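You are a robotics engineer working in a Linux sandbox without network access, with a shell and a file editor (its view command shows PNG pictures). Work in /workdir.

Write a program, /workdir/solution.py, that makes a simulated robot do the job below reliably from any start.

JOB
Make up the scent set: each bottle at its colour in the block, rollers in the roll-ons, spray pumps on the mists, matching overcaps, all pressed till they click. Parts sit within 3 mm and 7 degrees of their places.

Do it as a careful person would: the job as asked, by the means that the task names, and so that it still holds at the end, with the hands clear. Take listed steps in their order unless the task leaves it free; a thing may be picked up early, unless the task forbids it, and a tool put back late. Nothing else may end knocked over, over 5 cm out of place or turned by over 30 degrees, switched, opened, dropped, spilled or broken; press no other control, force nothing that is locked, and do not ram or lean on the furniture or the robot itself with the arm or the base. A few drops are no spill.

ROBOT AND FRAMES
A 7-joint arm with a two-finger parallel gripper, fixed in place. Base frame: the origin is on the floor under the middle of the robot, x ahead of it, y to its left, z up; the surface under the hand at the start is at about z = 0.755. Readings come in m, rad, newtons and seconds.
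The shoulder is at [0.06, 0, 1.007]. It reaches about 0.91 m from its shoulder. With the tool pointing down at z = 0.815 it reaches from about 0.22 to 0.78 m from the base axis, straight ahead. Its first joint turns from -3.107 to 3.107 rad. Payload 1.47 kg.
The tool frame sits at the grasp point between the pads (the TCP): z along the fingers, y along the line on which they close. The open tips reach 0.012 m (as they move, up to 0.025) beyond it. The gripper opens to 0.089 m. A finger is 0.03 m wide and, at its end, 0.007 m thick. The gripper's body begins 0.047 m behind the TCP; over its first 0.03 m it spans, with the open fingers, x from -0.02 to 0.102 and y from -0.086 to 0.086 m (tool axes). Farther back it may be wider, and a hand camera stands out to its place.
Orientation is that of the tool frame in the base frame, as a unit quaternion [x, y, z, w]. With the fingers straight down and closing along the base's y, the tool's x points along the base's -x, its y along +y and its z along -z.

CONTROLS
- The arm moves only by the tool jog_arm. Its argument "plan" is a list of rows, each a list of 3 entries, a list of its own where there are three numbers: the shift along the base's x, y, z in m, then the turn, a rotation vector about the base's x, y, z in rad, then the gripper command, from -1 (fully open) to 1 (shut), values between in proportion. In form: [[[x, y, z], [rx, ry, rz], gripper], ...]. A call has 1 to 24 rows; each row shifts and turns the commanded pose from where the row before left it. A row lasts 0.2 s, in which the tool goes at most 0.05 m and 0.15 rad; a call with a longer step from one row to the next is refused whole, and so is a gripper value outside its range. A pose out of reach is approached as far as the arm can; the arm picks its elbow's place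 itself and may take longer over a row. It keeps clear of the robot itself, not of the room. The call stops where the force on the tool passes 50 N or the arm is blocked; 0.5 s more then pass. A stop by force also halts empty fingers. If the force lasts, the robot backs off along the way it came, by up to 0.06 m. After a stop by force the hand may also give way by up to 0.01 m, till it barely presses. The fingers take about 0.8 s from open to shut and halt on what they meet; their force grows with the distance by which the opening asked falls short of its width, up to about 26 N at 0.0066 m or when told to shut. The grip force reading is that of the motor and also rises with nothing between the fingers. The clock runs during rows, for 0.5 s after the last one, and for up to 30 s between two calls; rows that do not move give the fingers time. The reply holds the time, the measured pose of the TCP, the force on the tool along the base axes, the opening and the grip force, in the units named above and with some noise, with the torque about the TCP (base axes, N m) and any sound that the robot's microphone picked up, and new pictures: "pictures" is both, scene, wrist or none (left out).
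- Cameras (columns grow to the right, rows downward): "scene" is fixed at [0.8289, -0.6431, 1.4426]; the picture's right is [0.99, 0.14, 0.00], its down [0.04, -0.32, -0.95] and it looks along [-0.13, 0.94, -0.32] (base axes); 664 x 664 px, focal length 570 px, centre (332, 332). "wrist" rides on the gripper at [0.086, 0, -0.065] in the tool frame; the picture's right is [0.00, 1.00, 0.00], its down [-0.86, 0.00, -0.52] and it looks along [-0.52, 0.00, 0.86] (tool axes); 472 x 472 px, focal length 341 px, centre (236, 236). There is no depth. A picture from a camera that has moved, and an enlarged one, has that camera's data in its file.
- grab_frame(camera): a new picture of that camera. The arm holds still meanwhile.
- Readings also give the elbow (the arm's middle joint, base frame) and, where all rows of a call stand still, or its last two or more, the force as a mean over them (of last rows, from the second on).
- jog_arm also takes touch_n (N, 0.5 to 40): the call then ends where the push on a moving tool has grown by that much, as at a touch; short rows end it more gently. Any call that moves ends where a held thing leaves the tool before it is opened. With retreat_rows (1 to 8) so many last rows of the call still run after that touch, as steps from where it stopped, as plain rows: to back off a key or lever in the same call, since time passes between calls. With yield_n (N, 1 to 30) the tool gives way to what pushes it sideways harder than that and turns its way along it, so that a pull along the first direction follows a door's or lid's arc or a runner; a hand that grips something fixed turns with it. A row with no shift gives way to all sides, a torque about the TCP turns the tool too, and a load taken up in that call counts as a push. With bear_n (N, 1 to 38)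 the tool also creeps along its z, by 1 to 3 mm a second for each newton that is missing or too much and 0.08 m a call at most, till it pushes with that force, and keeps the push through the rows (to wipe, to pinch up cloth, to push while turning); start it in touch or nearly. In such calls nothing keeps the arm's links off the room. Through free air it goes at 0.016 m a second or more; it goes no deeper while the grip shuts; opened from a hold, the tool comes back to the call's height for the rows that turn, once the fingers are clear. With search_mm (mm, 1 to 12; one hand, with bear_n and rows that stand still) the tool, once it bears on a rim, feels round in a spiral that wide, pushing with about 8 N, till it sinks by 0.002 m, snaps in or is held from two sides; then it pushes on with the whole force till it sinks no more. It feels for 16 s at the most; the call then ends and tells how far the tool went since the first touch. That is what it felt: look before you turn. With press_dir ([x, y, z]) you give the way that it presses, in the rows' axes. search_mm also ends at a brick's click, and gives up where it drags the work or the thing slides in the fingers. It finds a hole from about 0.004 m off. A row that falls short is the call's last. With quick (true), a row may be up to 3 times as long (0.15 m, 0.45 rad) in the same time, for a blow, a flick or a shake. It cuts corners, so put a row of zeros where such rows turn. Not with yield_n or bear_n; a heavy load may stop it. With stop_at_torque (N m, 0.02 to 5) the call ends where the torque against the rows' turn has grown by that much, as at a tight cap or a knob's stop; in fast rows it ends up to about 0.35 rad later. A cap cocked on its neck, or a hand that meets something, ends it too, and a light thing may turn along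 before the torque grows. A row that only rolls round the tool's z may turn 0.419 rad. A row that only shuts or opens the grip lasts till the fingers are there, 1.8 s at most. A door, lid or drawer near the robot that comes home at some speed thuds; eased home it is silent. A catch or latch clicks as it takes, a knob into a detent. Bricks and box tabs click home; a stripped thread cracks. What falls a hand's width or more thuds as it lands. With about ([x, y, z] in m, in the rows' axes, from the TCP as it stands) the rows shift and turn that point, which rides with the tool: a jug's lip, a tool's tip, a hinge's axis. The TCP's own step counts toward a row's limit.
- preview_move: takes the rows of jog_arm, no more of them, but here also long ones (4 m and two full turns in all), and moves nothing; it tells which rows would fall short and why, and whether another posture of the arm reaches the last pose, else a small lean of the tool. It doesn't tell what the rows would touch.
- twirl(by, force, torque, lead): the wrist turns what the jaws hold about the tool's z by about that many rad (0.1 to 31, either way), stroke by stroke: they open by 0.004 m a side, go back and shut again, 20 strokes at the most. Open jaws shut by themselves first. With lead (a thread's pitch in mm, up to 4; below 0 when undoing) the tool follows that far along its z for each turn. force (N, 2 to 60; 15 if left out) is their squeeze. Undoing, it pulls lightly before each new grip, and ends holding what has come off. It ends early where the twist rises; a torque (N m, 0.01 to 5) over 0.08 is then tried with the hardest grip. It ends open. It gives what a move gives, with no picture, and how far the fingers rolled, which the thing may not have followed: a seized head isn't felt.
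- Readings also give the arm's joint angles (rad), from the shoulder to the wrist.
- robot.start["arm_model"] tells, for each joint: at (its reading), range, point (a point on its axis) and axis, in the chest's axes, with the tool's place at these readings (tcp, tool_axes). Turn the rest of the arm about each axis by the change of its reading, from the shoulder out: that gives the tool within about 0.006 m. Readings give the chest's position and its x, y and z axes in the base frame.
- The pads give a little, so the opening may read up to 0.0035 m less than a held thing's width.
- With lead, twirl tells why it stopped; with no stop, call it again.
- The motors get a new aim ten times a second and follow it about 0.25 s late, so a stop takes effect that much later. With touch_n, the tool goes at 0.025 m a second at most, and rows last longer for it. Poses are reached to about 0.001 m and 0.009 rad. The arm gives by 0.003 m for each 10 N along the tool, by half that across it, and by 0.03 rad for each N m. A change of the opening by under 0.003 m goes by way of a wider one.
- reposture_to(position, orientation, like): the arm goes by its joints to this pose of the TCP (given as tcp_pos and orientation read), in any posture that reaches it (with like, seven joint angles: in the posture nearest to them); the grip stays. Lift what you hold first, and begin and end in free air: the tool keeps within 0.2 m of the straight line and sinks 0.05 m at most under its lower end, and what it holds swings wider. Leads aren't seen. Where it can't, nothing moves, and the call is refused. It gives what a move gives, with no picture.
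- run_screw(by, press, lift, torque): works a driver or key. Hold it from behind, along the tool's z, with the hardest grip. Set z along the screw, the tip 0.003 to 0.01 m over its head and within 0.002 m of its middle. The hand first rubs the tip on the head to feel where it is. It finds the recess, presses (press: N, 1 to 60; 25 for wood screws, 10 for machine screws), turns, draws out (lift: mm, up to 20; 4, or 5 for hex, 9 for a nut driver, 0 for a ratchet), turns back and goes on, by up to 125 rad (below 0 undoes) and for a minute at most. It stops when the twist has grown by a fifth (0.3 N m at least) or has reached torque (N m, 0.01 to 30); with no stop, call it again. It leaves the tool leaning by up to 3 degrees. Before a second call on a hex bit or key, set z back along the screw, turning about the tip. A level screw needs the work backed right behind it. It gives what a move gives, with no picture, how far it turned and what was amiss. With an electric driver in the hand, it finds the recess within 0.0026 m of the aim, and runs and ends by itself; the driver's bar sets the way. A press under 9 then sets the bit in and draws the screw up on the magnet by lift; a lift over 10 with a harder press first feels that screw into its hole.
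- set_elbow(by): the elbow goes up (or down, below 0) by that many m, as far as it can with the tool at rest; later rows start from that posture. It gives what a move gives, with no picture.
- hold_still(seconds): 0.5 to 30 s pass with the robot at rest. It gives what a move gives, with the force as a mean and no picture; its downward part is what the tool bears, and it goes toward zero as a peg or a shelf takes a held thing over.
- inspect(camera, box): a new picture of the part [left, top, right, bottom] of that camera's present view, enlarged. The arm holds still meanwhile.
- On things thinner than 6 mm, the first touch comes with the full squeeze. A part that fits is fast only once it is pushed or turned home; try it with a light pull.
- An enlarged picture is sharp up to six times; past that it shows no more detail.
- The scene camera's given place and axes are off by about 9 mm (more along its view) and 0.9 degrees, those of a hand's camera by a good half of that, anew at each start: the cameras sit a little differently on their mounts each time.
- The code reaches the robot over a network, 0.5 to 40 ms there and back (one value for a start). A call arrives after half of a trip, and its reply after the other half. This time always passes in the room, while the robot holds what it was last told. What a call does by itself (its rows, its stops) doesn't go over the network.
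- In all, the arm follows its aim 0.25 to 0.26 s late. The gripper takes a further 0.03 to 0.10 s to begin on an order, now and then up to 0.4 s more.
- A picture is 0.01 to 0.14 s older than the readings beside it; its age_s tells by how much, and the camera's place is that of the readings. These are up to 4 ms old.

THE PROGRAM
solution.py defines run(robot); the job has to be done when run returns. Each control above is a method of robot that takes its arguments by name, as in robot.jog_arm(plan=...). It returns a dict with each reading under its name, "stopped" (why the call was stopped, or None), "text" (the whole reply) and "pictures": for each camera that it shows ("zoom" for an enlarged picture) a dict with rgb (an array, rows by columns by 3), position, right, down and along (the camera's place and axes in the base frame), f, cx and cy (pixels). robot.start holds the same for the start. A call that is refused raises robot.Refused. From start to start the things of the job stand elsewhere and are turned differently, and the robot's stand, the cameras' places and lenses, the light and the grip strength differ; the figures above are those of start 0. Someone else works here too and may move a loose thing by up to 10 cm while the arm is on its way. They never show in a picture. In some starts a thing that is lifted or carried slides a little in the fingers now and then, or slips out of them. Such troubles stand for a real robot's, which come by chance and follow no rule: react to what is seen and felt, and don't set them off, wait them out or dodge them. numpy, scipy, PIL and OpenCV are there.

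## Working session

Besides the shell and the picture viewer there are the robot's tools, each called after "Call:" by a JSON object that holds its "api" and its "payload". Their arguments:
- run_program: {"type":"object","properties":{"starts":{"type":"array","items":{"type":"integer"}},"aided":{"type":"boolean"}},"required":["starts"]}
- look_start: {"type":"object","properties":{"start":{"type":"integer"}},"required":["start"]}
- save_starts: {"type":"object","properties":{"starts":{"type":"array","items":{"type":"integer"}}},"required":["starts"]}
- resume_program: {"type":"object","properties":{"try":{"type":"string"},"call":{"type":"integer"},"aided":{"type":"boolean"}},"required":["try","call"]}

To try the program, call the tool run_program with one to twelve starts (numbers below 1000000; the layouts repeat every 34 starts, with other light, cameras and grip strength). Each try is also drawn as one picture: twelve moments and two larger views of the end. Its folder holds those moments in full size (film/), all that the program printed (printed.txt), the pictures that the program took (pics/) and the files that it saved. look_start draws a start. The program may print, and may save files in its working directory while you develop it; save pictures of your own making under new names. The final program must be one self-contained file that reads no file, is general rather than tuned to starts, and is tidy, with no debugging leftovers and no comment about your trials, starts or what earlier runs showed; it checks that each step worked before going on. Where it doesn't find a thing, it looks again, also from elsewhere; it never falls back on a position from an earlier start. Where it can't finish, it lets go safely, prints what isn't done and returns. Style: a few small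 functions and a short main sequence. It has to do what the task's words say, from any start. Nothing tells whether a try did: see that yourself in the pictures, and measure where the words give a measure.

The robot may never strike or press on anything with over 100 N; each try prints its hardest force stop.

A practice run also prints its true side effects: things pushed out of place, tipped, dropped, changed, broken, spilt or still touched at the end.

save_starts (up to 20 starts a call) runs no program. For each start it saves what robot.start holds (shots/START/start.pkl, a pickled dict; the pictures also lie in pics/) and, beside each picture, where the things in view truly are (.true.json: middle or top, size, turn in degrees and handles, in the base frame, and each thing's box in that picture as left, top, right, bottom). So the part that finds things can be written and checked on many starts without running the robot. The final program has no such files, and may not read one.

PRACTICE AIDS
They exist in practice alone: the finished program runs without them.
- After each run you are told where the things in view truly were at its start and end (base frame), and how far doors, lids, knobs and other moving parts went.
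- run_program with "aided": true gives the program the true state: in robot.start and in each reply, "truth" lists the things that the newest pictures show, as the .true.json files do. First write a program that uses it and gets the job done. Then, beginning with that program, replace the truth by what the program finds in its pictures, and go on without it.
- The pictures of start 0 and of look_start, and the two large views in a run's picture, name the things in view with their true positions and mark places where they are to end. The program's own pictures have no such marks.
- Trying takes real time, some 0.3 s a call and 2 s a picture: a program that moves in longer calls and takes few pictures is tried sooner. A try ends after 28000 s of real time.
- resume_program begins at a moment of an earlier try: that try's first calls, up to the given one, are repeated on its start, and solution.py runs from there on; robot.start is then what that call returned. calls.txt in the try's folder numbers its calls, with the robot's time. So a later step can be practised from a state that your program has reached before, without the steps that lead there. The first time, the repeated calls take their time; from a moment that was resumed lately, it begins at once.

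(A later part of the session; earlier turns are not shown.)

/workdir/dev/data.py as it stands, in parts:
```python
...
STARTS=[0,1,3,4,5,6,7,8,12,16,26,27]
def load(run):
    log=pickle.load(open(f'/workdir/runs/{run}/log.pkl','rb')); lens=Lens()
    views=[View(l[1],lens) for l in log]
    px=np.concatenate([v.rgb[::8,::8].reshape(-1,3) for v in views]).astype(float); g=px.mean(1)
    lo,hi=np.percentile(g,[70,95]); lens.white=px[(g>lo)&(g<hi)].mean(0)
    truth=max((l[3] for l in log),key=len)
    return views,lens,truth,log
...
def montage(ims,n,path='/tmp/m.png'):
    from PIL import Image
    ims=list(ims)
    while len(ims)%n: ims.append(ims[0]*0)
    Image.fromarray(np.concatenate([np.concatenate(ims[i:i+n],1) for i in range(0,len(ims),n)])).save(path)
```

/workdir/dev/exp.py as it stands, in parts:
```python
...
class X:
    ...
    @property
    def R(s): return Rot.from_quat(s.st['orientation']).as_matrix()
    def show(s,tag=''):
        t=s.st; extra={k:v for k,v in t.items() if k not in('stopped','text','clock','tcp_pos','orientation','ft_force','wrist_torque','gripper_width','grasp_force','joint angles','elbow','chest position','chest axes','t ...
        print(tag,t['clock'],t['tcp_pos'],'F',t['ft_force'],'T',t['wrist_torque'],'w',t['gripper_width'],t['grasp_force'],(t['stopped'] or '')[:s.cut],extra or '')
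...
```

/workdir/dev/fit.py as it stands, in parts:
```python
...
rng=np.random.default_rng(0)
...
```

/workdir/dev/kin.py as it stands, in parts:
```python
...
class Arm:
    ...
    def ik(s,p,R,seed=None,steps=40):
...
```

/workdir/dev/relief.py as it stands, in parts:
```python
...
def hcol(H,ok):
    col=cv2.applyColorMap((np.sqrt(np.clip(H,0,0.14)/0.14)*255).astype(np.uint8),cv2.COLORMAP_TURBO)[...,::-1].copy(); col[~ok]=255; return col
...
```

View /tmp/m.png

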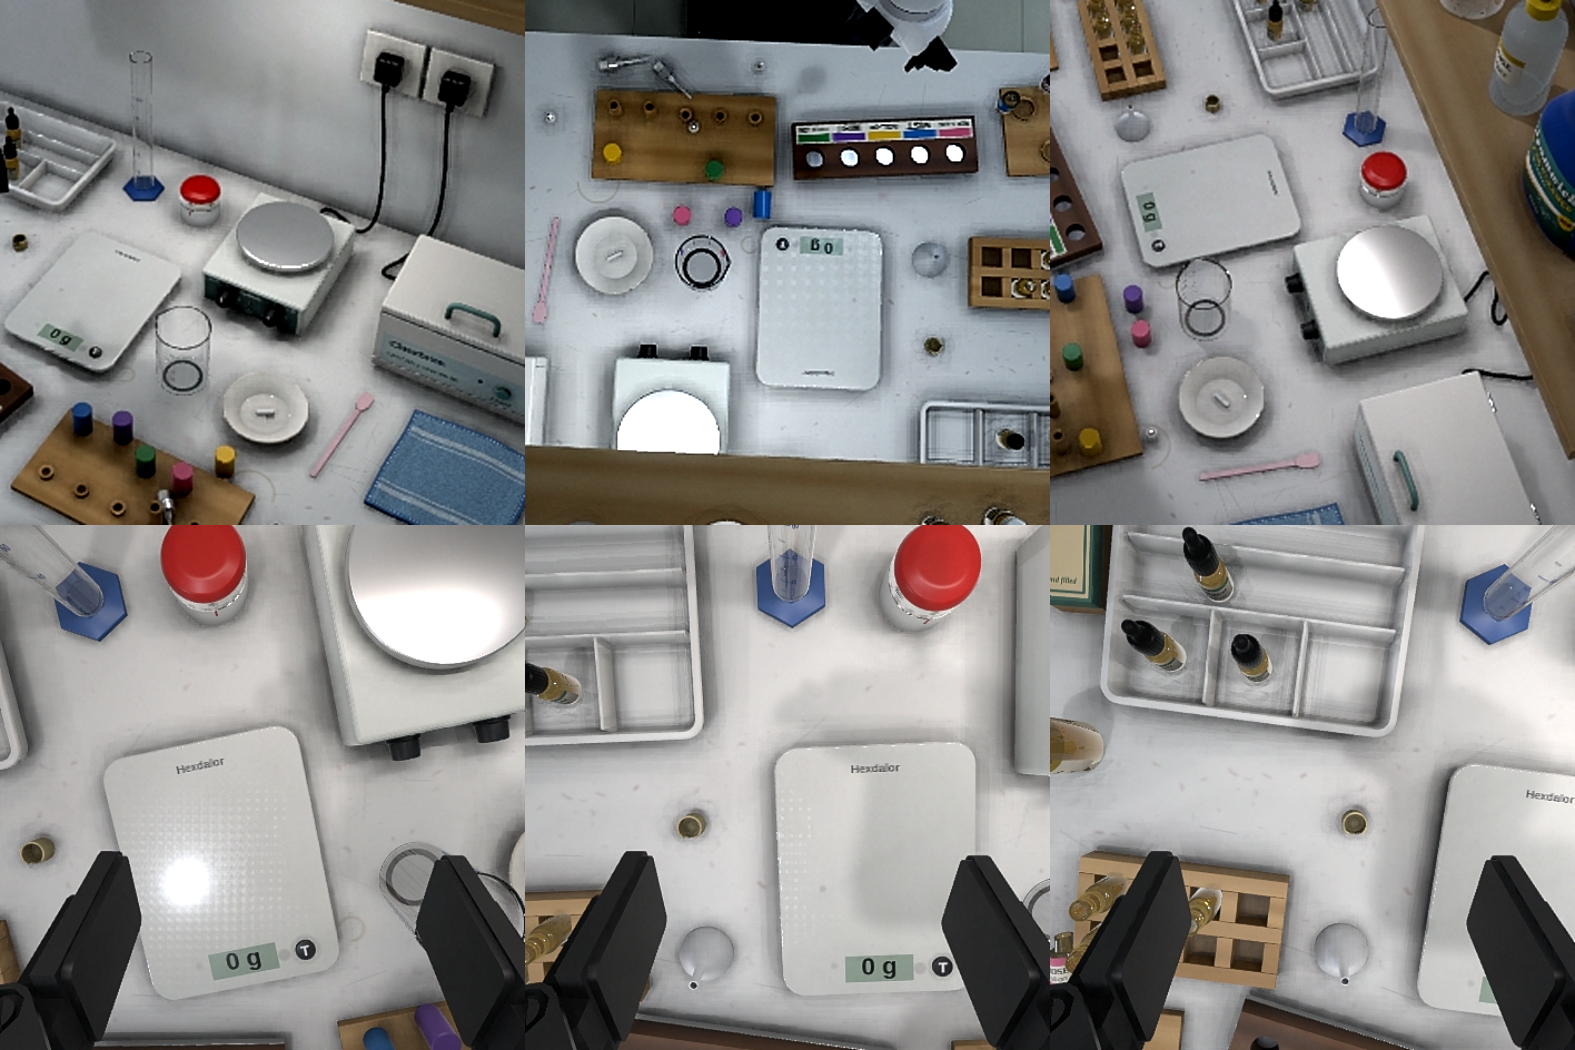

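```bash
cd /workdir/dev
cat > sol.py <<'E'
"""Makes up the scent set: bottles into the block, then rollers, spray pumps and overcaps.

The wrist camera surveys the bench and is calibrated on the block's colour patches. Parts are
measured by fitting their turned outlines to close-ups from three sides; everything else on the
bench goes into a height map. Each grasp is chosen so that the hand is clear both at the part and
at its seat. A part that cannot be gripped that way is first laid down on a free spot.
"""
from dataclasses import dataclass, field, replace
from functools import cache
from itertools import product

import cv2
import numpy as np
from scipy.optimize import least_squares
from scipy.spatial.transform import Rotation

cv2.setNumThreads(1)
RNG = np.random.default_rng(0)
MM = 1e-3
UP = np.array([0.0, 0.0, 1.0])

# Hue in degrees, tolerance and least saturation of each colour after white balance.
COLOURS = {"pink": (340, 18, 0.33), "blue": (213, 18, 0.5), "yellow": (45, 8, 0.6),
           "purple": (263, 18, 0.33), "green": (135, 18, 0.3)}
WOOD = (32, 14, 0.3)

# The block: its top and the floor of its holes over the table, and offsets from the patches.
BLOCK_TOP, HOLE_FLOOR, PITCH, HOLE_OFFSET = 27.5 * MM, 9 * MM, 50 * MM, 28.35 * MM
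BLOCK_OUTLINE = np.array([[-130, -24], [130, -24], [130, 57], [-130, 57]]) * MM
BOARD_TOP = 9 * MM

# The hand: pads in tool x and z, play beside a part, and heights over the table.
PAD_MIDDLE, PAD_SIZE = np.array([0, 5.5]) * MM, np.array([30, 39]) * MM
OPEN, PLAY = 0.089, 3.5 * MM
WRIST_LENGTH, TRAVEL_WRIST, HOVER = 0.288, 0.47, 0.105


class Setback(Exception):
    """A step did not work out and has to be tried afresh."""


# ---------------------------------------------------------------- geometry

def unit(v):
    v = np.asarray(v, float)
    return v / np.maximum(np.linalg.norm(v, axis=-1, keepdims=True), 1e-12)


def heading(angle):
    return np.stack([np.cos(angle), np.sin(angle), 0 * angle], -1)


def frame(z, x):
    """Axes as columns, with the given z and an x as near to the given one as can be."""
    z = unit(z)
    y = unit(np.cross(z, x))
    return np.stack([np.cross(y, z), y, z], -1)


def turn(rotvec):
    return Rotation.from_rotvec(rotvec).as_matrix()


def apart(a, b):
    """Level distance between two points."""
    return np.linalg.norm(a[..., :2] - b[..., :2], axis=-1)


def ramp(value, zero, one):
    return np.clip((value - zero) / (one - zero), 0, 1)


def blur(image, sigma):
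    return cv2.GaussianBlur(image, (0, 0), sigma)


def disc(radius):
    return cv2.getStructuringElement(cv2.MORPH_ELLIPSE, (2 * radius + 1,) * 2)


# ---------------------------------------------------------------- the parts

class Shape:
    """A turned part, given in mm by height over its foot and radius.

    rims are circles that show as edges, bands are (from, to, weight) stretches in the part's own
    colour, seat is the foot's final height over the table and entry where it meets its host.
    """

    def __init__(self, name, outline, rims, bands, seat, entry):
        self.name, self.seat, self.entry = name, seat * MM, entry * MM
        self.heights, self.radii = np.array(outline, float).T * MM
        self.length = self.heights[-1]
        marks = np.array([*side_marks(outline), *rim_marks(rims), *self.band_marks(bands)], np.float32)
        self.points, self.tangents = marks[:, :3] * MM, marks[:, 3:6] * MM
        self.on_side, self.paint = marks[:, 6], marks[:, 7]
        self.visible = self.visibility()
        self.points[:, 0] -= self.length / 2

    def radius(self, height):
        return np.interp(height, self.heights, self.radii, left=0, right=0)

    def band_marks(self, bands):
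        for low, high, weight in bands:
            for h, angle in product(np.linspace(low, high, 3), (-0.95, 0, 0.95)):
                r = self.radius(h * MM) / MM
                yield h, r * np.cos(angle), r * np.sin(angle), 0, 0, 0, 0, weight

    def visibility(self):
        """Which marks the part itself leaves in sight, for elevations in steps of 5 degrees."""
        elevation, way = np.radians(np.arange(-90, 91, 5))[:, None, None], np.arange(1, 60) * MM
        height = self.points[:, :1] + way * np.sin(elevation)
        radius = np.hypot(self.points[:, 1:2] + way * np.cos(elevation), self.points[:, 2:])
        return ~(radius < self.radius(height) - 0.25 * MM).any(2)

    def depth(self, axis):
        """How far the lowest point is under the middle."""
        rise = axis[..., 2:]
        return np.max(self.radii * np.sqrt(abs(1 - rise ** 2)) - (self.heights - self.length / 2) * rise, -1)


def side_marks(outline):
    for (h0, r0), (h1, r1) in zip(outline, outline[1:]):
        count = int(np.ceil((h1 - h0) / 3.5)) if h1 - h0 > 2 else 0
        for step, side in product(range(count), (-1, 1)):
            dh, dr = (h1 - h0) / count, (r1 - r0) / count
            yield h0 + (step + 0.5) * dh, 0, side * (r0 + (step + 0.5) * dr), dh, 0, side * dr, 1, 0


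def rim_marks(rims):
    for h, r in rims:
        step = np.pi / np.ceil(0.7 * r)
        for angle in np.arange(step / 2, 2 * np.pi, step):
            x, y = r * np.cos(angle), r * np.sin(angle)
            yield h, x, y, 0, -y * step, x * step, 0, 0


def overcap(height):
    return Shape("overcap", [(0, 12.4), (height - 1, 12.4), (height, 11.5)],
                 [(0, 12.4), (0, 9.6), (height - 0.7, 12.2)], [(2, height - 3, 1)], seat=57.5, entry=86)


BOTTLE = Shape("bottle", [(0, 10.5), (1.5, 12), (47.3, 12), (48, 11), (48, 7.2), (60, 7.2)],
               [(0.7, 11.4), (16.5, 12.1), (44.7, 12.1), (60, 7.1), (60, 4.9)],
               [(18, 43, 1), (3, 13, -0.5), (51, 59, -0.5)], seat=9, entry=27.5)
ROLLER = Shape("roller", [(0, 3.5), (1.8, 4.8), (7.3, 4.8), (7.3, 7.2), (16.8, 7.2), (19, 5.7), (19, 4.9),
                          (21.3, 3.7), (23, 0)],
               [(0.5, 4), (7.3, 7.2), (16.8, 7.2), (19, 5)], [(9, 16, 0.5), (17, 18.5, 1)], seat=61.7, entry=69)
PUMP = Shape("spray pump", [(0, 1), (2, 1.6), (35, 1.6), (40, 4.2), (46, 4.2), (46, 9.4), (58.2, 9.4), (60, 7.6),
                            (60, 6.5), (71, 6.5), (72, 5.5)],
             [(0, 1), (46, 9.4), (58.5, 9.3), (71.5, 6.2)], [(3, 33, 0.5), (62, 71.7, 1)], seat=13.8, entry=69)
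ROLL_ON_CAP, MIST_CAP = overcap(33), overcap(37)


@dataclass(eq=False)
class Part:
    """A part's middle and its axis from foot to top, in the base frame or, when held, the tool's."""
    shape: Shape
    colour: str | None
    middle: np.ndarray
    axis: np.ndarray
    score: float = 0.0
    blocked: list = field(default_factory=list)

    def spheres(self):
        height = np.arange(2 * MM, self.shape.length, 2 * MM)
        return self.middle + np.outer(height - self.shape.length / 2, self.axis), self.shape.radius(height)

    def covers(self, point, margin):
        centres, radii = self.spheres()
        return (apart(centres, point) < radii + margin).any()

    def moved(self, position, axes):
        return replace(self, middle=position + axes @ self.middle, axis=axes @ self.axis)

    def seen_from(self, position, axes):
        return self.moved(-axes.T @ position, axes.T)


# ---------------------------------------------------------------- pictures

@dataclass
class Lens:
    """How the wrist camera's true place and axes differ from the given ones, in tool axes."""
    shift: np.ndarray
    twist: np.ndarray
    white: np.ndarray
    fingers: np.ndarray = None


class View:
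    def __init__(self, picture, tool_axes, lens):
        self.rgb, self.tool_axes, self.lens = picture["rgb"], tool_axes, lens
        self.given = np.array(picture["position"]), frame(picture["along"], picture["right"])
        self.f = picture["f"]
        self.matrix = np.array([[self.f, 0, picture["cx"] - 0.5], [0, self.f, picture["cy"] - 0.5], [0, 0, 1]])

    @property
    def eye(self):
        return self.given[0] + self.tool_axes @ self.lens.shift

    @property
    def projection(self):
        return self.matrix @ self.given[1].T @ self.tool_axes @ self.lens.twist.T @ self.tool_axes.T

    def image(self):
        return (self.rgb / self.lens.white).astype(np.float32)

    def project(self, points):
        rays = (points - self.eye) @ self.projection.T
        return rays[..., :2] / np.maximum(rays[..., 2:], 1e-3)

    def on_level(self, pixels, level):
        rays = np.insert(np.asarray(pixels, float), 2, 1, axis=-1) @ np.linalg.inv(self.projection).T
        return self.eye + rays * (level - self.eye[2]) / rays[..., 2:]

    def resample(self, image, origin, right, down, size, outside=0):
        """The image as it falls on a plane, given by its first pixel and the steps to the next ones."""
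        warp = self.projection @ np.stack([right, down, origin - self.eye], 1)
        return cv2.warpPerspective(image, warp, size, flags=cv2.INTER_LINEAR | cv2.WARP_INVERSE_MAP,
                                   borderValue=(outside,) * 4)

    def silhouette(self, parts, margin=0.0):
        mask = np.zeros(self.rgb.shape[:2], np.uint8)
        for part in parts:
            centres, radii = part.spheres()
            sizes = (0.9 * radii + margin) * self.f / np.linalg.norm(part.middle - self.eye)
            for pixel, size in zip(self.project(centres).clip(-999, 999).round().astype(int), sizes):
                cv2.circle(mask, pixel.tolist(), round(size), 1, -1)
        return mask > 0


def likeness(image, colour):
    """How well each pixel matches a colour, given by name or as in COLOURS; None stands for white."""
    hue, saturation, value = cv2.split(cv2.cvtColor(image, cv2.COLOR_RGB2HSV))
    if colour is None:
        return ramp(saturation, 0.22, 0.13) * ramp(value, 0.28, 0.42)
    own, tolerance, least = COLOURS.get(colour, colour)
    off = abs((hue - own + 180) % 360 - 180) / tolerance
    return ramp(off, 1.25, 0.75) * ramp(saturation, least - 0.05, least + 0.05) * ramp(value, 0.05, 0.1)


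def gradients(image):
    return cv2.Sobel(image, -1, 1, 0, scale=1 / 8), cv2.Sobel(image, -1, 0, 1, scale=1 / 8)


def edge_field(image):
    """Edge directions as doubled angles, with faint and strong edges brought to a like strength."""
    gx, gy = map(np.nan_to_num, gradients(blur(np.log(image + 0.1), 0.8)))
    doubled = cv2.merge([(gx * gx - gy * gy).sum(2), 2 * (gx * gy).sum(2)])
    strength = np.sqrt(np.hypot(doubled[..., 0], doubled[..., 1])) + 1e-6
    return doubled / (strength * (blur(strength, 3) + 0.5 * strength + 0.015))[..., None]


def white_blobs(image):
    """High on small white things, low on plain surfaces and straight edges."""
    gx, gy = gradients(blur(np.log(image[..., 1] + 0.15), 0.7))
    xx, xy, yy = (blur(term, 3) for term in (gx * gx, gx * gy, gy * gy))
    weakest = np.sqrt(np.maximum((xx + yy) / 2 - np.hypot((xx - yy) / 2, xy), 0))
    return np.tanh(weakest / 0.04) * blur(likeness(image, None), 2) ** 2


# ---------------------------------------------------------------- fitting parts to pictures

class Focus:
    """Views re-aimed at one spot, in which many poses of a shape can be scored at once."""

    def __init__(self, views, spot, half, pixel, colour, softness):
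        self.spot, self.size, tiles, cameras = spot, 2 * int(half / pixel), [], []
        for view in views:
            axes, distance = frame(spot - view.eye, view.tool_axes[:, 1]), np.linalg.norm(spot - view.eye)
            right, down = axes.T[:2] * pixel
            image = blur(view.image(), 0.4 * view.f * pixel / distance)
            image = view.resample(image, spot - (right + down) * self.size / 2, right, down, (self.size,) * 2, np.nan)
            tiles.append(blur(np.dstack([edge_field(image), likeness(np.nan_to_num(image), colour)]), softness))
            cameras.append((view.eye - spot, axes * [distance / pixel, distance / pixel, 1]))
        self.tiles = np.concatenate(tiles)
        self.eyes, self.cameras = (np.array(column, np.float32) for column in zip(*cameras))

    def project(self, shape, middles, axes):
        """Pixels, tangents and visibility of the shape's marks, by view, pose and mark."""
        axes = axes.astype(np.float32)
        to_eye = self.eyes[:, None] - (middles - self.spot).astype(np.float32)
        along = np.sum(to_eye * axes, -1, keepdims=True)
        across = to_eye - along * axes
        distance = np.linalg.norm(across, axis=-1, keepdims=True) + 1e-6
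        basis = np.stack([np.broadcast_to(axes, across.shape), across / distance, np.cross(axes, across) / distance], 2)
        basis = (basis @ self.cameras[:, None]).swapaxes(2, 3)
        bulge = shape.on_side * shape.points[:, 2] ** 3 / 2 / np.maximum(distance, 0.03) ** 2
        rays = basis @ shape.points.T + basis[..., 2:] * bulge[:, :, None] - (to_eye @ self.cameras)[..., None]
        x, y = np.moveaxis(rays[:, :, :2] / rays[:, :, 2:], 2, 0) + self.size / 2
        elevation = (np.arctan2(along - shape.points[:, 0], distance) * 36 / np.pi + 18.5).astype(int)
        tx, ty = np.moveaxis(basis[:, :, :2] @ shape.tangents.T, 2, 0)
        return x, y, tx, ty, shape.visible[elevation, np.arange(len(shape.points))]

    def score(self, shape, middles, axes):
        x, y, tx, ty, seen = self.project(shape, middles, axes)
        y = y.clip(0, self.size - 1) + self.size * np.arange(len(y), dtype=np.float32)[:, None, None]
        found = cv2.remap(self.tiles, np.concatenate(x), np.concatenate(y), cv2.INTER_LINEAR).reshape(*x.shape, 3)
        length = np.hypot(tx, ty)
        agreement = (found[..., 0] * (ty * ty - tx * tx) - found[..., 1] * 2 * tx * ty) / (length + 1e-6)
        edges = (agreement * seen).sum(2) / (length * seen).sum(2)
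        paint = (found[..., 2] * seen) @ shape.paint / (seen @ np.maximum(shape.paint, 0) + 1e-3)
        return (edges + 0.3 * paint).mean(0)


def climb(score, middles, axes, spreads, lever, keep=5, brood=40):
    """Random search that narrows round the best poses; returns the middle, axis and score of the best."""
    scores = score(middles, axes)
    for spread in spreads:
        best = np.argsort(-scores)[:keep]
        parents = RNG.choice(best, brood)
        new_middles = middles[parents] + RNG.normal(0, spread, (brood, 3))
        new_axes = unit(axes[parents] + RNG.normal(0, spread / lever, (brood, 3)))
        middles, axes = np.r_[middles[best], new_middles], np.r_[axes[best], new_axes]
        scores = np.r_[scores[best], score(new_middles, new_axes)]
    best = scores.argmax()
    return middles[best], axes[best], scores[best]


def resting_poses(shape, spot, table, count=1500):
    """Random ways for the shape to stand, lie or lean over the spot."""
    lean = RNG.normal(0, 0.3, count) * (RNG.random(count) < 0.4)
    tilt = RNG.choice([0, np.pi], count, p=[0.8, 0.2]), np.pi / 2 + lean
    tilt = np.where(RNG.random(count) < 0.2, *tilt)[:, None]
    axes = heading(RNG.uniform(0, 2 * np.pi, count)) * np.sin(tilt) + UP * np.cos(tilt)
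    middles = spot + RNG.normal(0, 4 * MM, (count, 3)) + axes * RNG.uniform(-0.45, 0.3, (count, 1)) * shape.length
    middles[:, 2] = table + RNG.choice([0, BOARD_TOP, BLOCK_TOP], count, p=[0.5, 0.4, 0.1]) + shape.depth(axes)
    return middles, axes


def fit_resting(views, spot, table, shapes, colour):
    """The best pose of each shape at the spot."""
    rough = Focus(views, spot, 0.075, 0.7 * MM, colour, 2.2)
    for shape in shapes:
        def on(focus):
            return lambda m, a: focus.score(shape, m, a) - 20 * np.maximum(0, table - 2 * MM + shape.depth(a) - m[:, 2])
        lever = shape.length / 3
        middle, axis, _ = climb(on(rough), *resting_poses(shape, spot, table), np.geomspace(3, 0.7, 8) * MM, lever, 12, 100)
        sharp, spreads = Focus(views, middle, 0.045, 0.3 * MM, colour, 1.0), np.geomspace(1, 0.06, 14) * MM
        fits = [climb(on(sharp), middle[None], way * axis[None], spreads, lever) for way in (1, -1)]
        middle, axis, score = max(fits, key=lambda fit: fit[2])
        if axis[2] > 0.98:
            middle, axis, _ = climb(on(sharp), middle[None], UP[None], spreads[4:], np.inf)
        yield Part(shape, colour, middle, axis, score)


def fit_in_place(view, part):
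    """The best score of a part in one view, within about a millimetre of where it should be."""
    focus = Focus([view], part.middle, 0.045, 0.3 * MM, part.colour, 1.2)
    def score(middles, axes):
        return focus.score(part.shape, middles, axes) - 0.03 * np.sum((middles - part.middle) ** 2, 1) / MM ** 2
    return climb(score, part.middle[None], part.axis[None], [0.5 * MM] * 4, np.inf)[2]


def fit_held(view, part, closing):
    """Where a part that may have slid is between pads that close along the given direction."""
    def on(focus):
        def score(middles, axes):
            off = middles - part.middle
            astray = (off @ closing / MM) ** 2 + (axes @ closing / 0.03) ** 2
            slid = np.linalg.norm(off, axis=1) / (10 * MM) + np.linalg.norm(axes - part.axis, axis=1) / 0.3
            return focus.score(part.shape, middles, axes) - 0.03 * astray - 0.04 * slid
        return score
    in_plane, lever = np.eye(3) - np.outer(closing, closing), part.shape.length / 3
    spread = RNG.random((1500, 1))
    middles = part.middle + spread * RNG.normal(0, 8 * MM, (1500, 3)) @ in_plane
    axes = unit(part.axis + spread * RNG.normal(0, 0.2, (1500, 3)) @ in_plane)
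    rough, sharp = (Focus([view], part.middle, 0.05, pixel * MM, part.colour, 1.5) for pixel in (0.5, 0.2))
    middle, axis, _ = climb(on(rough), middles, axes, np.geomspace(1.5, 0.4, 6) * MM, lever, 10, 100)
    middle, axis, score = climb(on(sharp), middle[None], axis[None], np.geomspace(0.6, 0.05, 14) * MM, lever, 6, 80)
    return replace(part, middle=middle, axis=axis, score=score)


# ---------------------------------------------------------------- the block

@dataclass
class Block:
    """The block's frame: its origin is the middle patch, x runs along the patches, y to the holes."""
    origin: np.ndarray
    yaw: float
    order: list
    mists: tuple = ()

    def point(self, x, y):
        return self.origin + x * heading(self.yaw) + y * heading(self.yaw + np.pi / 2)

    def place(self, colour, y=0.0):
        return self.point(PITCH * (self.order.index(colour) - 2), y)

    def outline(self, margin=0.0):
        return np.array([self.point(*corner) for corner in BLOCK_OUTLINE + margin * np.sign(BLOCK_OUTLINE)])

    def label(self, view, pixel=0.5 * MM):
        """The top of the block and as much on the other side of the patches, 240 by 80 mm."""
        steps = (pixel * heading(self.yaw + angle) for angle in (0, np.pi / 2))
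        return view.resample(view.image()[..., 1].copy(), self.point(-0.125, -0.04), *steps, (500, 160), np.nan)


def patches(view, level):
    """The view, colour and middle pixel of each colour patch that is seen whole."""
    image = blur(view.image(), 0.7)
    for colour in COLOURS:
        mask = (likeness(image, colour) > 0.4).astype(np.uint8)
        for contour in cv2.findContours(mask, cv2.RETR_EXTERNAL, cv2.CHAIN_APPROX_NONE)[0]:
            if len(contour) > 60 and 0 < contour.min() and contour.max() < len(mask) - 1:
                middle, sides, _ = cv2.minAreaRect((view.on_level(contour[:, 0], level)[:, :2] / MM).astype(np.float32))
                if 41 < max(sides) < 50 and 8 < min(sides) < 14:
                    yield view, colour, view.project(np.append(np.array(middle) * MM, level))


def guess_block(sightings, level):
    """A first pose of the block and the order of its colours, with the holes on the darker side."""
    places = {colour: [view.on_level(pixel, level) for view, seen, pixel in sightings if seen == colour]
              for colour in COLOURS}
    if not all(places.values()):
        raise Setback("the block was not found")
    places = {colour: np.median(points, 0) for colour, points in places.items()}
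    middle = np.mean(list(places.values()), 0)
    along = np.linalg.svd(np.array(list(places.values())) - middle)[2][0]
    order = sorted(places, key=lambda colour: places[colour] @ along)
    block = Block(middle, np.arctan2(along[1], along[0]), order)
    label = np.nanmedian([block.label(view) for view, _, _ in sightings], 0)
    return block if np.nanmedian(label[-40:]) < np.nanmedian(label[40:80]) / 2 + np.nanmedian(label[:20]) / 4 \
        else Block(middle, block.yaw + np.pi, order[::-1])


def fit_block(block, sightings, lens=None):
    """Fits the block to its patches; with a lens, also its height and the camera's mounting."""
    def misses(x):
        block.origin[:2], block.yaw = x[:2], x[2]
        if lens:
            block.origin[2], lens.shift, lens.twist = x[3], x[4:7], turn(x[7:])
        return np.concatenate([view.project(block.place(colour)) - pixel for view, colour, pixel in sightings] + [30 * x[4:]])
    x = np.r_[block.origin[:2], block.yaw, [block.origin[2]] + [0] * 6 if lens else []]
    x = least_squares(misses, x, loss="soft_l1", x_scale=MM).x
    x = least_squares(misses, x, loss="cauchy", f_scale=0.7, x_scale=MM).x
    return np.median(abs(misses(x)))


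def read_mists(block, views):
    """The two colours with the shorter word under their patch: MIST rather than ROLL-ON."""
    words = np.nanmedian([block.label(view) for view in views], 0)[46:62].reshape(16, 5, 100)
    ink = 1 - np.nanmin(words, 0) / np.nanpercentile(words, 90, axis=(0, 2))[:, None]
    ends = ink[:, 9:15].mean(1) + ink[:, -15:-9].mean(1)
    return tuple(block.order[index] for index in np.argsort(ends)[:2])
E
cat > data2.py <<'E'
import pickle,numpy as np
from sol import *
from data import kind,montage,STARTS
def old(s):
    log=pickle.load(open(f'/workdir/runs/010_start{s}/log.pkl','rb')); lens=Lens(np.zeros(3),np.eye(3),np.ones(3))
    views=[View(l[1],Rotation.from_quat(l[2]['orientation']).as_matrix(),lens) for l in log]
    sv=[v for v,l in zip(views,log) if l[0]=='survey']
    px=np.concatenate([v.rgb[::8,::8].reshape(-1,3) for v in sv]).astype(float); g=px.mean(1)
    lo,hi=np.percentile(g,[70,95]); lens.white=px[(g>lo)&(g<hi)].mean(0)
    lens.fingers=cv2.dilate((np.median([v.rgb[...,1] for v in sv],0)<0.35*lens.white[1]).astype(np.uint8),disc(6))>0
    vs=[v for v,l in zip(views,log) if l[0] in('survey','block')]
    sg=[p for v in vs for p in patches(v,0.755+BLOCK_TOP)]; b=guess_block(sg,0.755+BLOCK_TOP); e=fit_block(b,sg,lens)
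    return views,sv,lens,b,log,log[0][3],sg,e
E
cat > t18.py <<'E'
from data2 import *
import time
np.set_printoptions(precision=2,suppress=True,linewidth=170); ims=[]
for s in STARTS:
    t=time.time(); views,sv,lens,b,log,truth,sg,e=old(s); vs=list({v for v,_,_ in sg})
    lab=np.nanmedian([b.label(v) for v in vs],0); ims.append(np.dstack([(np.nan_to_num(lab[::-1])*190).clip(0,255).astype(np.uint8)]*3))
    print(s,len(sg),b.order[:2],read_mists(b,vs),(b.point(0,.0163)-truth[0]['centre'])*1000,np.degrees(b.yaw).round(1),lens.shift*1000,e.round(2),round(time.time()-t,1))
montage(ims,3)
E
python3 t18.py 2>&1 | grep -v Warn
```

```text
0 33 ['pink', 'blue'] ('blue', 'purple') [ 0.45 -0.   14.77] -39.5 [1.19 2.88 1.7 ] 0.12 3.0
1 41 ['pink', 'blue'] ('blue', 'purple') [ 0.96 -1.01 15.08] -55.3 [-8.42 -1.95  9.74] 0.11 3.4
3 22 ['pink', 'blue'] ('purple', 'blue') [-0.07 -0.55 14.98] -40.2 [-2.38 -0.57  2.02] 0.13 2.6
4 37 ['pink', 'blue'] ('blue', 'purple') [ 0.54  1.37 14.62] -22.5 [0.84 3.28 2.19] 0.1 3.3
5 45 ['pink', 'blue'] ('blue', 'purple') [ 1.56 -1.49 14.68] -41.1 [-4.06  2.93  4.18] 0.09 3.2
6 46 ['pink', 'blue'] ('blue', 'purple') [-0.33 -0.34 14.19] -40.2 [ 4.67  1.1  -0.73] 0.13 3.4
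7 31 ['pink', 'blue'] ('purple', 'blue') [-0.33  1.5  14.28] -39.2 [ 5.11 -0.23 -1.53] 0.15 2.8
8 31 ['pink', 'blue'] ('purple', 'blue') [-1.29  0.16 14.47] -46.9 [11.39  5.71 -3.96] 0.1 2.9
12 32 ['pink', 'blue'] ('purple', 'blue') [ 0.91 -0.96 14.39] -45.0 [-0.66 -0.37 -2.47] 0.14 2.8
16 29 ['pink', 'blue'] ('blue', 'purple') [ 1.13  0.77 14.8 ] -55.5 [ 0.43 -5.43 -8.14] 0.1 2.7
26 34 ['pink', 'blue'] ('blue', 'purple') [-1.41 -0.48 14.15] -36.3 [-1.05 -1.51  1.77] 0.18 3.0
27 35 ['pink', 'blue'] ('blue', 'purple') [-0.03 -0.53 14.42] -36.1 [ 5.2   1.05 -2.08] 0.09 3.6
```

View /tmp/m.png

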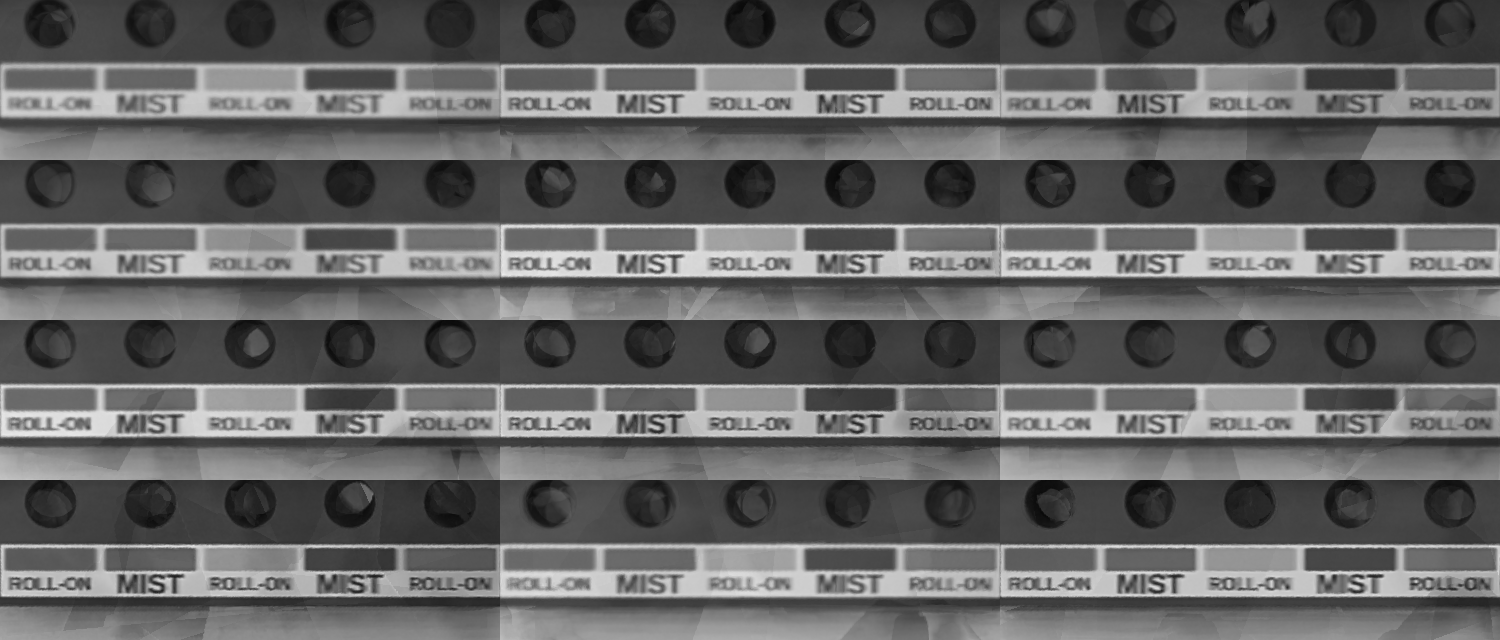

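```bash
cd /workdir/dev; python3 - <<'E'
import cv2,numpy as np,time
cv2.setNumThreads(1)
a=np.random.rand(472,472).astype(np.float32); u=(a*255).astype(np.uint8); a3=np.dstack([a]*3); a4=np.dstack([a]*4); u4=np.dstack([u]*4)
H=np.array([[1.1,0.2,-20],[-0.2,1.1,40],[0,1e-5,1]]); F=cv2.INTER_LINEAR|cv2.WARP_INVERSE_MAP
def T(n,f):
    t=time.time()
    for i in range(30): f()
    print(n,round((time.time()-t)/30/160000*1e9,1),'ns/px')
T('persp f',lambda:cv2.warpPerspective(a,H,(400,400),flags=F)); T('persp u8',lambda:cv2.warpPerspective(u,H,(400,400),flags=F)); T('persp f3',lambda:cv2.warpPerspective(a3,H,(400,400),flags=F));T('persp f4',lambda:cv2.warpPerspective(a4,H,(400,400),flags=F))
T('aff f',lambda:cv2.warpAffine(a,H[:2],(400,400),flags=F)); T('aff u8',lambda:cv2.warpAffine(u,H[:2],(400,400),flags=F)); T('resize',lambda:cv2.resize(a,(400,400)))
T('persp nn',lambda:cv2.warpPerspective(a,H,(400,400),flags=cv2.WARP_INVERSE_MAP))
b=a[:400,:400].copy(); s=np.zeros((3,800,800),np.float32)
def acc(): s[0,:400,:400]+=b; s[1,:400,:400]+=b*b; s[2,:400,:400]+=b!=0
T('acc',acc)
E
```

```text
persp f 26.3 ns/px
persp u8 22.9 ns/px
persp f3 37.7 ns/px
persp f4 40.1 ns/px
aff f 16.4 ns/px
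aff u8 12.2 ns/px
resize 1.8 ns/px
persp nn 12.3 ns/px
acc 8.8 ns/px
```

```bash
cd /workdir/dev; python3 - <<'E'
s=open('sol.py').read()
def rep(a,b):
    global s
    assert s.count(a)==1,(s.count(a),a); s=s.replace(a,b)
a=s.index('    def spheres(self):'); b=s.index('    def moved(self')
s=s[:a]+'''    def cloud(self):
        """Points that fill the part."""
        height = np.linspace(0, self.shape.length, round(self.shape.length / (2 * MM)))[:, None, None]
        ring = heading(np.arange(16) * np.pi / 8) @ frame(self.axis, [0.3, 0.5, 0.1]).T
        offsets = self.shape.radius(height) * np.r_[ring, 0.55 * ring, 0.1 * ring[::4]]
        return np.concatenate(self.middle + (height - self.shape.length / 2) * self.axis + offsets)

    def covers(self, point, margin):
        return apart(self.cloud(), point).min() < margin

'''+s[b:]
a=s.index('    def silhouette(self'); b=s.index('def likeness')
s=s[:a]+'''    def pixels(self, part):
        """Rows and columns at which a part shows."""
        pixels = self.project(part.cloud()).round().astype(int)
        return tuple(pixels[((pixels >= 0) & (pixels < len(self.rgb))).all(1)].T[::-1])

    def background(self, parts):
        """The pixels that show neither the open fingers nor these parts."""
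        mask = np.zeros(self.rgb.shape[:2], np.uint8)
        for part in parts:
            mask[self.pixels(part)] = 1
        return (cv2.dilate(mask, disc(4)) == 0) & ~self.lens.fingers


'''+s[b:]
a=s.index('    return block if np.nanmedian'); b=s.index('def fit_block')
s=s[:a]+'''    if np.nanmedian(label[98:110]) > np.nanmedian(label[50:62]):
        return Block(middle, block.yaw + np.pi, order[::-1])
    return block


'''+s[b:]
rep("    mists: tuple = ()\n","")
rep('"""The top of the block and as much on the other side of the patches, 240 by 80 mm."""','"""The strip from 40 mm before the patches to 40 mm behind them, as seen from straight above."""')
s+='''

# ---------------------------------------------------------------- maps of the bench

def cells(points, cell=CELL):
    """Column and row of points in a map."""
    return ((points[..., :2] - MAP_CORNER) / cell).round().astype(int).clip(0, round(MAP_SIZE / cell) - 1)


def overlay(views, images, level, cell=CELL):
    """Sum, sum of squares and count of the images as they fall on a level. Zero pixels do not count."""
    sums = np.zeros((3, *[round(MAP_SIZE / cell)] * 2), np.float32)
    for view, image in zip(views, images):
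        corners = cells(view.on_level(list(product((0, len(image)), repeat=2)), level), cell)
        low, high = corners.min(0), corners.max(0) + 1
        tile = view.resample(image, np.append(MAP_CORNER + low * cell, level), *np.eye(3)[:2] * cell, high - low)
        for total, term in zip(sums, (tile, tile * tile, tile != 0)):
            total[low[1]:high[1], low[0]:high[0]] += term
    return sums


def average(views, measure, levels, parts=(), cell=CELL):
    """For each level, a map of the views' mean of a measure taken in their images."""
    images = [(measure(blur(view.image(), 0.6)) + 1e-3) * view.background(parts) for view in views]
    for level in levels:
        total, _, count = overlay(views, images, level, cell)
        yield total / (count + 0.3)


def likely_spots(views, table, colour, block):
    """Places where white parts or parts of a colour may be, the likeliest first."""
    cell, levels, found = 3 * MM, table + np.array([13, 22, 32, 43, 75]) * MM, []
    measure = white_blobs if colour is None else lambda image: likeness(image, colour)
    for level, votes in zip(levels, average(views, measure, levels, cell=cell)):
        votes = blur(votes, 1.3) - 0.7 * blur(votes, 8)
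        for row, column in np.argwhere((votes == cv2.dilate(votes, disc(3))) & (votes > 0.06)):
            found.append((votes[row, column], np.append(MAP_CORNER + cell * np.array([column, row]), level)))
    spots = []
    for _, spot in sorted(found, key=lambda item: -item[0]):
        x, y, _ = turn(-block.yaw * UP) @ (spot - block.origin)
        on_label = abs(x) < 0.13 and -0.022 < y < 0.008 and abs(spot[2] - block.origin[2]) < 0.01
        if not on_label and all(apart(spot, other) > 0.018 for other in spots):
            spots.append(spot)
    return spots


def height_map(views, table, block, parts):
    """Heights over the table of all but the block and the parts: where the views' details coincide."""
    details = []
    for view in views:
        grey = np.log(view.image() + 0.15).mean(2)
        details.append(np.tanh((blur(grey, 0.6) - blur(grey, 1.9)) / 0.05) * view.background(parts))
    heights, best = 0.0, 0.05
    for height in np.r_[0:66:3, 66:136:4] * MM:
        total, squares, count = overlay(views, details, table + height)
        shared = blur((total * total - squares) / np.maximum(count * (count - 1), 1), 1.3)
        match = shared / (blur(squares / np.maximum(count, 1), 1.3) + 0.05) - 0.7 / np.sqrt(count + 0.1)
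        heights, best = np.where(match > best, height, heights), np.maximum(best, match)
    heights = cv2.medianBlur(np.where(heights > BOARD_TOP + 4 * MM, heights, 0).astype(np.float32), 3)
    wood, = average(views, lambda image: likeness(image, WOOD), [table + BOARD_TOP], parts)
    boards = cv2.morphologyEx((wood > 0.5).astype(np.float32), cv2.MORPH_CLOSE, disc(8))
    return cv2.fillConvexPoly(np.maximum(heights, BOARD_TOP * boards), cells(block.outline(6 * MM)), 0)


def bare_table(views, table, parts):
    """The cells in which the views show plain, bright table top."""
    def plainness(image):
        slope = np.hypot(*gradients(blur(image[..., 1], 1)))
        return likeness(image, None) * ramp(slope, 0.03, 0.01) * ramp(image[..., 1], 0.5, 0.85)
    plain, = average(views, plainness, [table], parts)
    return cv2.morphologyEx((plain > 0.55).astype(np.uint8), cv2.MORPH_CLOSE, disc(2)) > 0


def raised(heights, table, block, parts):
    """A height map with the block and the parts put in."""
    tops = np.zeros_like(heights)
    for cloud in map(Part.cloud, parts):
        np.maximum.at(tops, tuple(cells(cloud).T[::-1]), cloud[:, 2] - table)
    solid = cv2.fillConvexPoly(np.zeros_like(heights), cells(block.outline(2 * MM)), BLOCK_TOP)
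    return np.max([heights, solid, cv2.dilate(tops, disc(2))], 0)


class Obstacles:
    """The heights round a place, shrunk and grown by several margins, to judge how clear the hand is."""
    MARGINS, WEIGHTS = (-2, 0, 2, 4, 7), np.array([4, 2, 0.9, 0.4, 0.2])

    def __init__(self, heights, table, place):
        self.low, high = cells(place - 0.25), cells(place + 0.25)
        near = heights[self.low[1]:high[1], self.low[0]:high[0]] + np.float32(table)
        self.layers = np.dstack([(cv2.erode if margin < 0 else cv2.dilate)(near, disc(abs(margin)))
                                 for margin in self.MARGINS])

    def cost(self, points):
        column, row = np.moveaxis((cells(points) - self.low).clip(0, np.array(self.layers.shape[1::-1]) - 1), -1, 0)
        overlap = (self.layers[row, column] - points[..., 2:]).max(-2)
        return ramp(overlap, -1.5 * MM, 0.5 * MM) @ self.WEIGHTS + 40 * overlap[..., 0].clip(0, None)


# ---------------------------------------------------------------- the arm

class Arm:
    """The arm's kinematics, for many poses at once."""

    def __init__(self, start):
        model, chest = start["arm_model"], np.array(start["chest position"])
        self.zero, self.limits = np.array(model["at"]), np.array(model["range"]) + [0.1, -0.1]
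        self.pivots, self.hinges = np.array(model["point"]) + chest, unit(model["axis"])
        self.tcp, self.tool_axes = np.array(model["tcp"]) + chest, np.array(model["tool_axes"]).T
        self.shoulder = self.pivots[0]

    def forward(self, joints):
        axes, shift, pivots, hinges = np.tile(np.eye(3), (len(joints), 1, 1)), 0, [], []
        for pivot, hinge, angles in zip(self.pivots, self.hinges, (joints - self.zero).T):
            pivots.append(axes @ pivot + shift)
            hinges.append(axes @ hinge)
            axes = axes @ turn(np.outer(angles, hinge))
            shift = pivots[-1] - axes @ pivot
        return axes @ self.tcp + shift, axes @ self.tool_axes, np.stack(pivots, 1), np.stack(hinges, 1)

    def solve(self, positions, axes):
        """Joint angles with the elbow up for each pose, and whether the pose is well within reach."""
        wrists = positions - 0.2 * axes[:, :, 2] - self.shoulder
        rest = np.tile([0, 0.4, 0, 1.4, 0, 0.9, 0], (len(positions), 1))
        rest[:, 0] = np.arctan2(wrists[:, 1], wrists[:, 0])
        joints = rest.copy()
        for step in range(40):
            tcp, reached, pivots, hinges = self.forward(joints)
            fingers = reached[:, :, 2]
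            slopes = np.dstack([np.cross(hinges, tcp[:, None] - pivots), np.cross(hinges, fingers[:, None]) / 4])[:, :6]
            pull = (rest - joints)[:, :6] * [0, 0, 0.15, 0, 0.1, 0] * (step < 32)
            miss = np.c_[positions - tcp, (axes[:, :, 2] - fingers) / 4] - np.einsum("nji,nj->ni", slopes, pull)
            damped = np.linalg.solve(slopes.swapaxes(1, 2) @ slopes + 2e-4 * np.eye(6), miss[..., None])
            change = pull + (slopes @ damped)[..., 0]
            change *= 0.35 / np.maximum(abs(change).max(1, keepdims=True), 0.35)
            joints[:, :6] = (joints[:, :6] + change).clip(*self.limits[:6].T)
        joints[:, 6] = np.arctan2(*(np.sum(axes[:, :, 0] * reached[:, :, index], 1) for index in (1, 0)))
        span = np.linalg.norm(pivots[:, 5] - self.shoulder, axis=1)
        within = (np.linalg.norm(miss, axis=1) < 2 * MM) & (abs(joints[:, 6]) < self.limits[6, 1] - 0.1)
        return joints, within & (0.24 < span) & (span < 0.642)

    def outward(self, point):
        return unit((point - self.shoulder) * [1, 1, 0])

    def drawn_in(self, wrist):
        """The wrist's place, moved level towards the shoulder as far as is needed to reach it with ease."""
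        reach = np.sqrt(0.625 ** 2 - (wrist - self.shoulder)[2] ** 2)
        return wrist - self.outward(wrist) * max(0, apart(wrist, self.shoulder) - reach)


@cache
def hand_points(opening):
    """Points on the outside of the fingers, the gripper's body and the camera, in the tool frame."""
    pad = [(x, 25) for x in range(-15, 16, 5)] + list(product((-15, 15), (19, 12, 4, -5, -14)))
    finger = [(x, y, z) for x, z in pad for y in (0, 7)] + list(product((-8, 0, 8), [13], (17, 5)))
    finger += [(side * x, y, z) for side in (-1, 1) for x, y, z in ((14, 18, -22), (6, 28, -28), (6, 39, -37), (6, 50, -46))]
    fingers = [(x, side * (opening / MM / 2 + y), z) for x, y, z in finger for side in (-1, 1)]
    body = [(side * x, y, z) for side in (-1, 1) for x, z in ((22, -45), (38, -90), (44, -150)) for y in range(-52, 53, 13)]
    boxes = list(product((-57, 77, 110), (-22, 0, 22), (-64, -85, -105)))
    return np.array(fingers + body + boxes) * MM


class Hand:
    """Moves the tool and takes the wrist camera's pictures."""

    def __init__(self, robot):
        self.robot, self.state, self.arm = robot, robot.start, Arm(robot.start)
        self.opening, self.held_width, self.table = OPEN, None, 0.755
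        self.lens = Lens(np.zeros(3), np.eye(3), np.ones(3))
        picture = robot.start["pictures"]["wrist"]
        self.eye = self.axes.T @ (picture["position"] - self.position)
        self.camera = {**picture, "axes": self.axes.T @ frame(picture["along"], picture["right"])}

    @property
    def position(self):
        return np.array(self.state["tcp_pos"])

    @property
    def axes(self):
        return Rotation.from_quat(self.state["orientation"]).as_matrix()

    def call(self, control, **arguments):
        try:
            self.state = control(**arguments)
        except self.robot.Refused as refusal:
            raise Setback(f"a move was refused: {refusal}")
        if self.held_width and self.state["gripper_width"] < max(self.held_width - 5 * MM, 0.6 * MM):
            self.held_width = None
            raise Setback("the part slipped out of the fingers")
        return self.state

    def jog(self, rows, **options):
        plan = [[list(map(float, shift)), list(map(float, rotvec)), 1 - 2 * self.opening / OPEN] for shift, rotvec in rows]
        return self.call(self.robot.jog_arm, plan=plan, **options)

    def move(self, position, axes=None, step=0.035, **options):
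        """Goes in a straight line and returns how far the tool stays from the goal."""
        shift = position - self.position
        rotvec = np.zeros(3) if axes is None else Rotation.from_matrix(axes @ self.axes.T).as_rotvec()
        count = int(max(np.linalg.norm(shift) / step, np.linalg.norm(rotvec) / 0.12)) + 1
        self.jog([(shift / count, rotvec / count)] * count, **options)
        return np.linalg.norm(position - self.position)

    def grip(self, opening):
        self.opening, self.held_width = min(opening, OPEN), None
        return self.jog([STILL])["gripper_width"]

    def press(self, force):
        """Pushes straight down, feeling for the opening if the held part bears on a rim."""
        return self.jog([STILL] * 5, bear_n=force, search_mm=4, press_dir=[0, 0, -1])

    def aloft(self, position, axes):
        """The pose raised to the height at which the hand travels, and drawn in if out of reach there."""
        wrist = position - WRIST_LENGTH * axes[:, 2]
        wrist[2] = max(wrist[2], self.table + TRAVEL_WRIST)
        return self.arm.drawn_in(wrist) + WRIST_LENGTH * axes[:, 2]

    def travel(self, position, axes):
        position = self.aloft(position, axes)
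        joints, within = self.arm.solve(position[None], axes[None])
        if not within[0]:
            raise Setback("a pose is out of reach")
        self.call(self.robot.reposture_to, position=position.tolist(), like=joints[0].tolist(),
                  orientation=Rotation.from_matrix(axes).as_quat().tolist())
        if np.linalg.norm(self.position - position) > 0.01:
            raise Setback("the arm was stopped on its way")

    def hover(self, position, axes, held=None):
        """The position from which the hand, and what it holds, come straight down over everything near."""
        points = hand_points(OPEN) if held is None else np.r_[hand_points(OPEN), held.cloud()]
        lift = self.table + HOVER - position[..., 2] - (axes[..., 2, :] @ points.T).min(-1)
        return position + np.multiply.outer(np.maximum(lift, 0.01), UP)

    def rise(self, held=None):
        self.move(self.hover(self.position, self.axes, held), step=0.025)
        self.move(self.aloft(self.position, self.axes))

    def station(self, eye, bearing, pitch=0.0):
        """Takes a picture from a place, looking down and pitched towards the bearing."""
        along = bearing * np.sin(pitch) - UP * np.cos(pitch)
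        axes = frame(along, np.cross(bearing, UP)) @ self.camera["axes"].T
        self.travel(eye - axes @ self.eye, axes)
        return View(self.robot.grab_frame(camera="wrist")["pictures"]["wrist"], self.axes, self.lens)

    def close_up(self, spot, half):
        """An enlarged picture of a spot from where the hand is, or None if it is out of view."""
        ray = self.camera["axes"].T @ (self.axes.T @ (spot - self.position) - self.eye)
        size = len(self.camera["rgb"])
        pixel, reach = self.camera["f"] * ray[:2] / ray[2] + size / 2, min(self.camera["f"] * half / ray[2], size / 2)
        if ray[2] < 0 or abs(pixel - size / 2).max() > 0.45 * size:
            return None
        pixel = pixel.clip(reach, size - reach)
        reply = self.robot.inspect(camera="wrist", box=np.r_[pixel - reach, pixel + reach].tolist())
        return View(reply["pictures"]["zoom"], self.axes, self.lens)

    def look_round(self, spot):
        """Close-ups of a spot from three sides."""
        wrist = self.arm.drawn_in(np.append(spot[:2], self.table + TRAVEL_WRIST))
        for roll in np.array([1.6, 0, -1.6]) * np.copysign(1, self.state["joint angles"][6]):
            axes = frame(spot - wrist, self.arm.outward(spot)) @ turn(roll * UP)
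            self.travel(wrist + axes @ [0.035, 0, WRIST_LENGTH], axes)
            if view := self.close_up(spot, 0.07):
                yield view
'''
rep('''# The hand: pads''','''# Maps of the bench: corner in the base frame, side and cell size.
MAP_CORNER, MAP_SIZE, CELL = np.array([-0.26, -0.3]), 1.26, 1.5 * MM

# The hand: pads''')
rep('''HOVER = 0.288, 0.47, 0.105
''','''HOVER = 0.288, 0.465, 0.105
STILL = np.zeros((2, 3))
''')
open('sol.py','w').write(s)
E
python3 - <<'E'
import pickle,numpy as np
from sol import *
st=pickle.load(open('/workdir/shots/0/start.pkl','rb')); a=Arm(st); print(a.limits.T,a.shoulder,np.linalg.norm(a.pivots[5]-a.tcp), a.pivots[5]-a.tcp)
import kin
k=kin.Arm(st); rng=np.random.default_rng(0); n=500
P=np.c_[rng.uniform(.2,.7,n),rng.uniform(0,.6,n),rng.uniform(.77,.95,n)]; R=frame(-UP+rng.normal(0,.5,(n,3))*[1,1,0],rng.normal(size=(n,3)))
import time; t=time.time(); q,ok=a.solve(P,R); print(time.time()-t); q2,ok2,_=k.ik(P,R); print(ok.mean(),ok2.mean(),abs(q-q2)[ok&ok2].max())
t=time.time(); a.solve(P[:1],R[:1]); print(time.time()-t)
E
cat > t19.py <<'E'
from data2 import *
import time,sys
res=pickle.load(open('fits.pkl','rb')); SH={'bottle':BOTTLE,'roller':ROLLER,'pump':PUMP,'cap33':ROLL_ON_CAP,'cap37':MIST_CAP}
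from relief import hcol
def bench(a,b,k=1.2):
    ang=-np.pi/4; c,s=np.cos(ang),np.sin(ang); M=np.array([[c,s,0],[s,-c,0]])*k
    M[:,2]=np.array([400,150])-M[:,:2]@((b.origin[:2]-MAP_CORNER)/CELL)
    return cv2.warpAffine(a,M,(800,330),flags=cv2.INTER_NEAREST)
out=[]
for s in map(int,sys.argv[1:]):
    views,sv,lens,b,log,truth,sg,e=old(s); table=b.origin[2]-BLOCK_TOP
    parts=[Part(SH[r[0]],r[1],r[2],r[3]) for k,r in res.items() if k[0]==s]
    t=time.time(); H=height_map(sv,table,b,parts); t1=time.time(); B=bare_table(sv,table,parts); t2=time.time(); sp=[likely_spots(sv,table,c,b) for c in [None,*COLOURS]]
    print(s,t1-t,t2-t1,time.time()-t2,[len(x) for x in sp]); t=time.time(); Hr=raised(H,table,b,parts); Obstacles(Hr,table,b.origin); print(time.time()-t)
    pickle.dump((H,B),open(f'/tmp/H{s}.pkl','wb'))
    out+=[bench(hcol(Hr,Hr>0),b),bench(np.dstack([B*255]*3).astype(np.uint8),b)]
montage(out,2)
E
python3 t19.py 5 16 0 26 2>&1 | grep -v -i 'warn\|nanmed'
```

```text
[[-2.95433 -1.92458 -2.95433  0.04764 -2.95433 -1.55806 -2.95433]
 [ 2.95433  1.95949  2.95433  3.05905  2.95433  3.00669  2.95433]] [ 6.0000e-02 -1.0000e-04  1.0071e+00] 0.25822912306709317 [-0.03   -0.0698  0.2468]
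0.271761417388916
0.68 0.73 3.5185868501041995e-06
0.03446340560913086
5 7.419394493103027 0.9837112426757812 9.654248237609863 [581, 22, 15, 26, 20, 18]
0.027032852172851562
16 7.544392108917236 0.9489293098449707 10.457737445831299 [664, 19, 19, 25, 11, 11]
0.026556730270385742
0 7.099510431289673 0.945594310760498 8.165934801101685 [453, 17, 14, 22, 14, 13]
0.025775432586669922
26 8.263648271560669 0.9841451644897461 9.173551797866821 [541, 26, 25, 25, 9, 13]
0.02760171890258789
```

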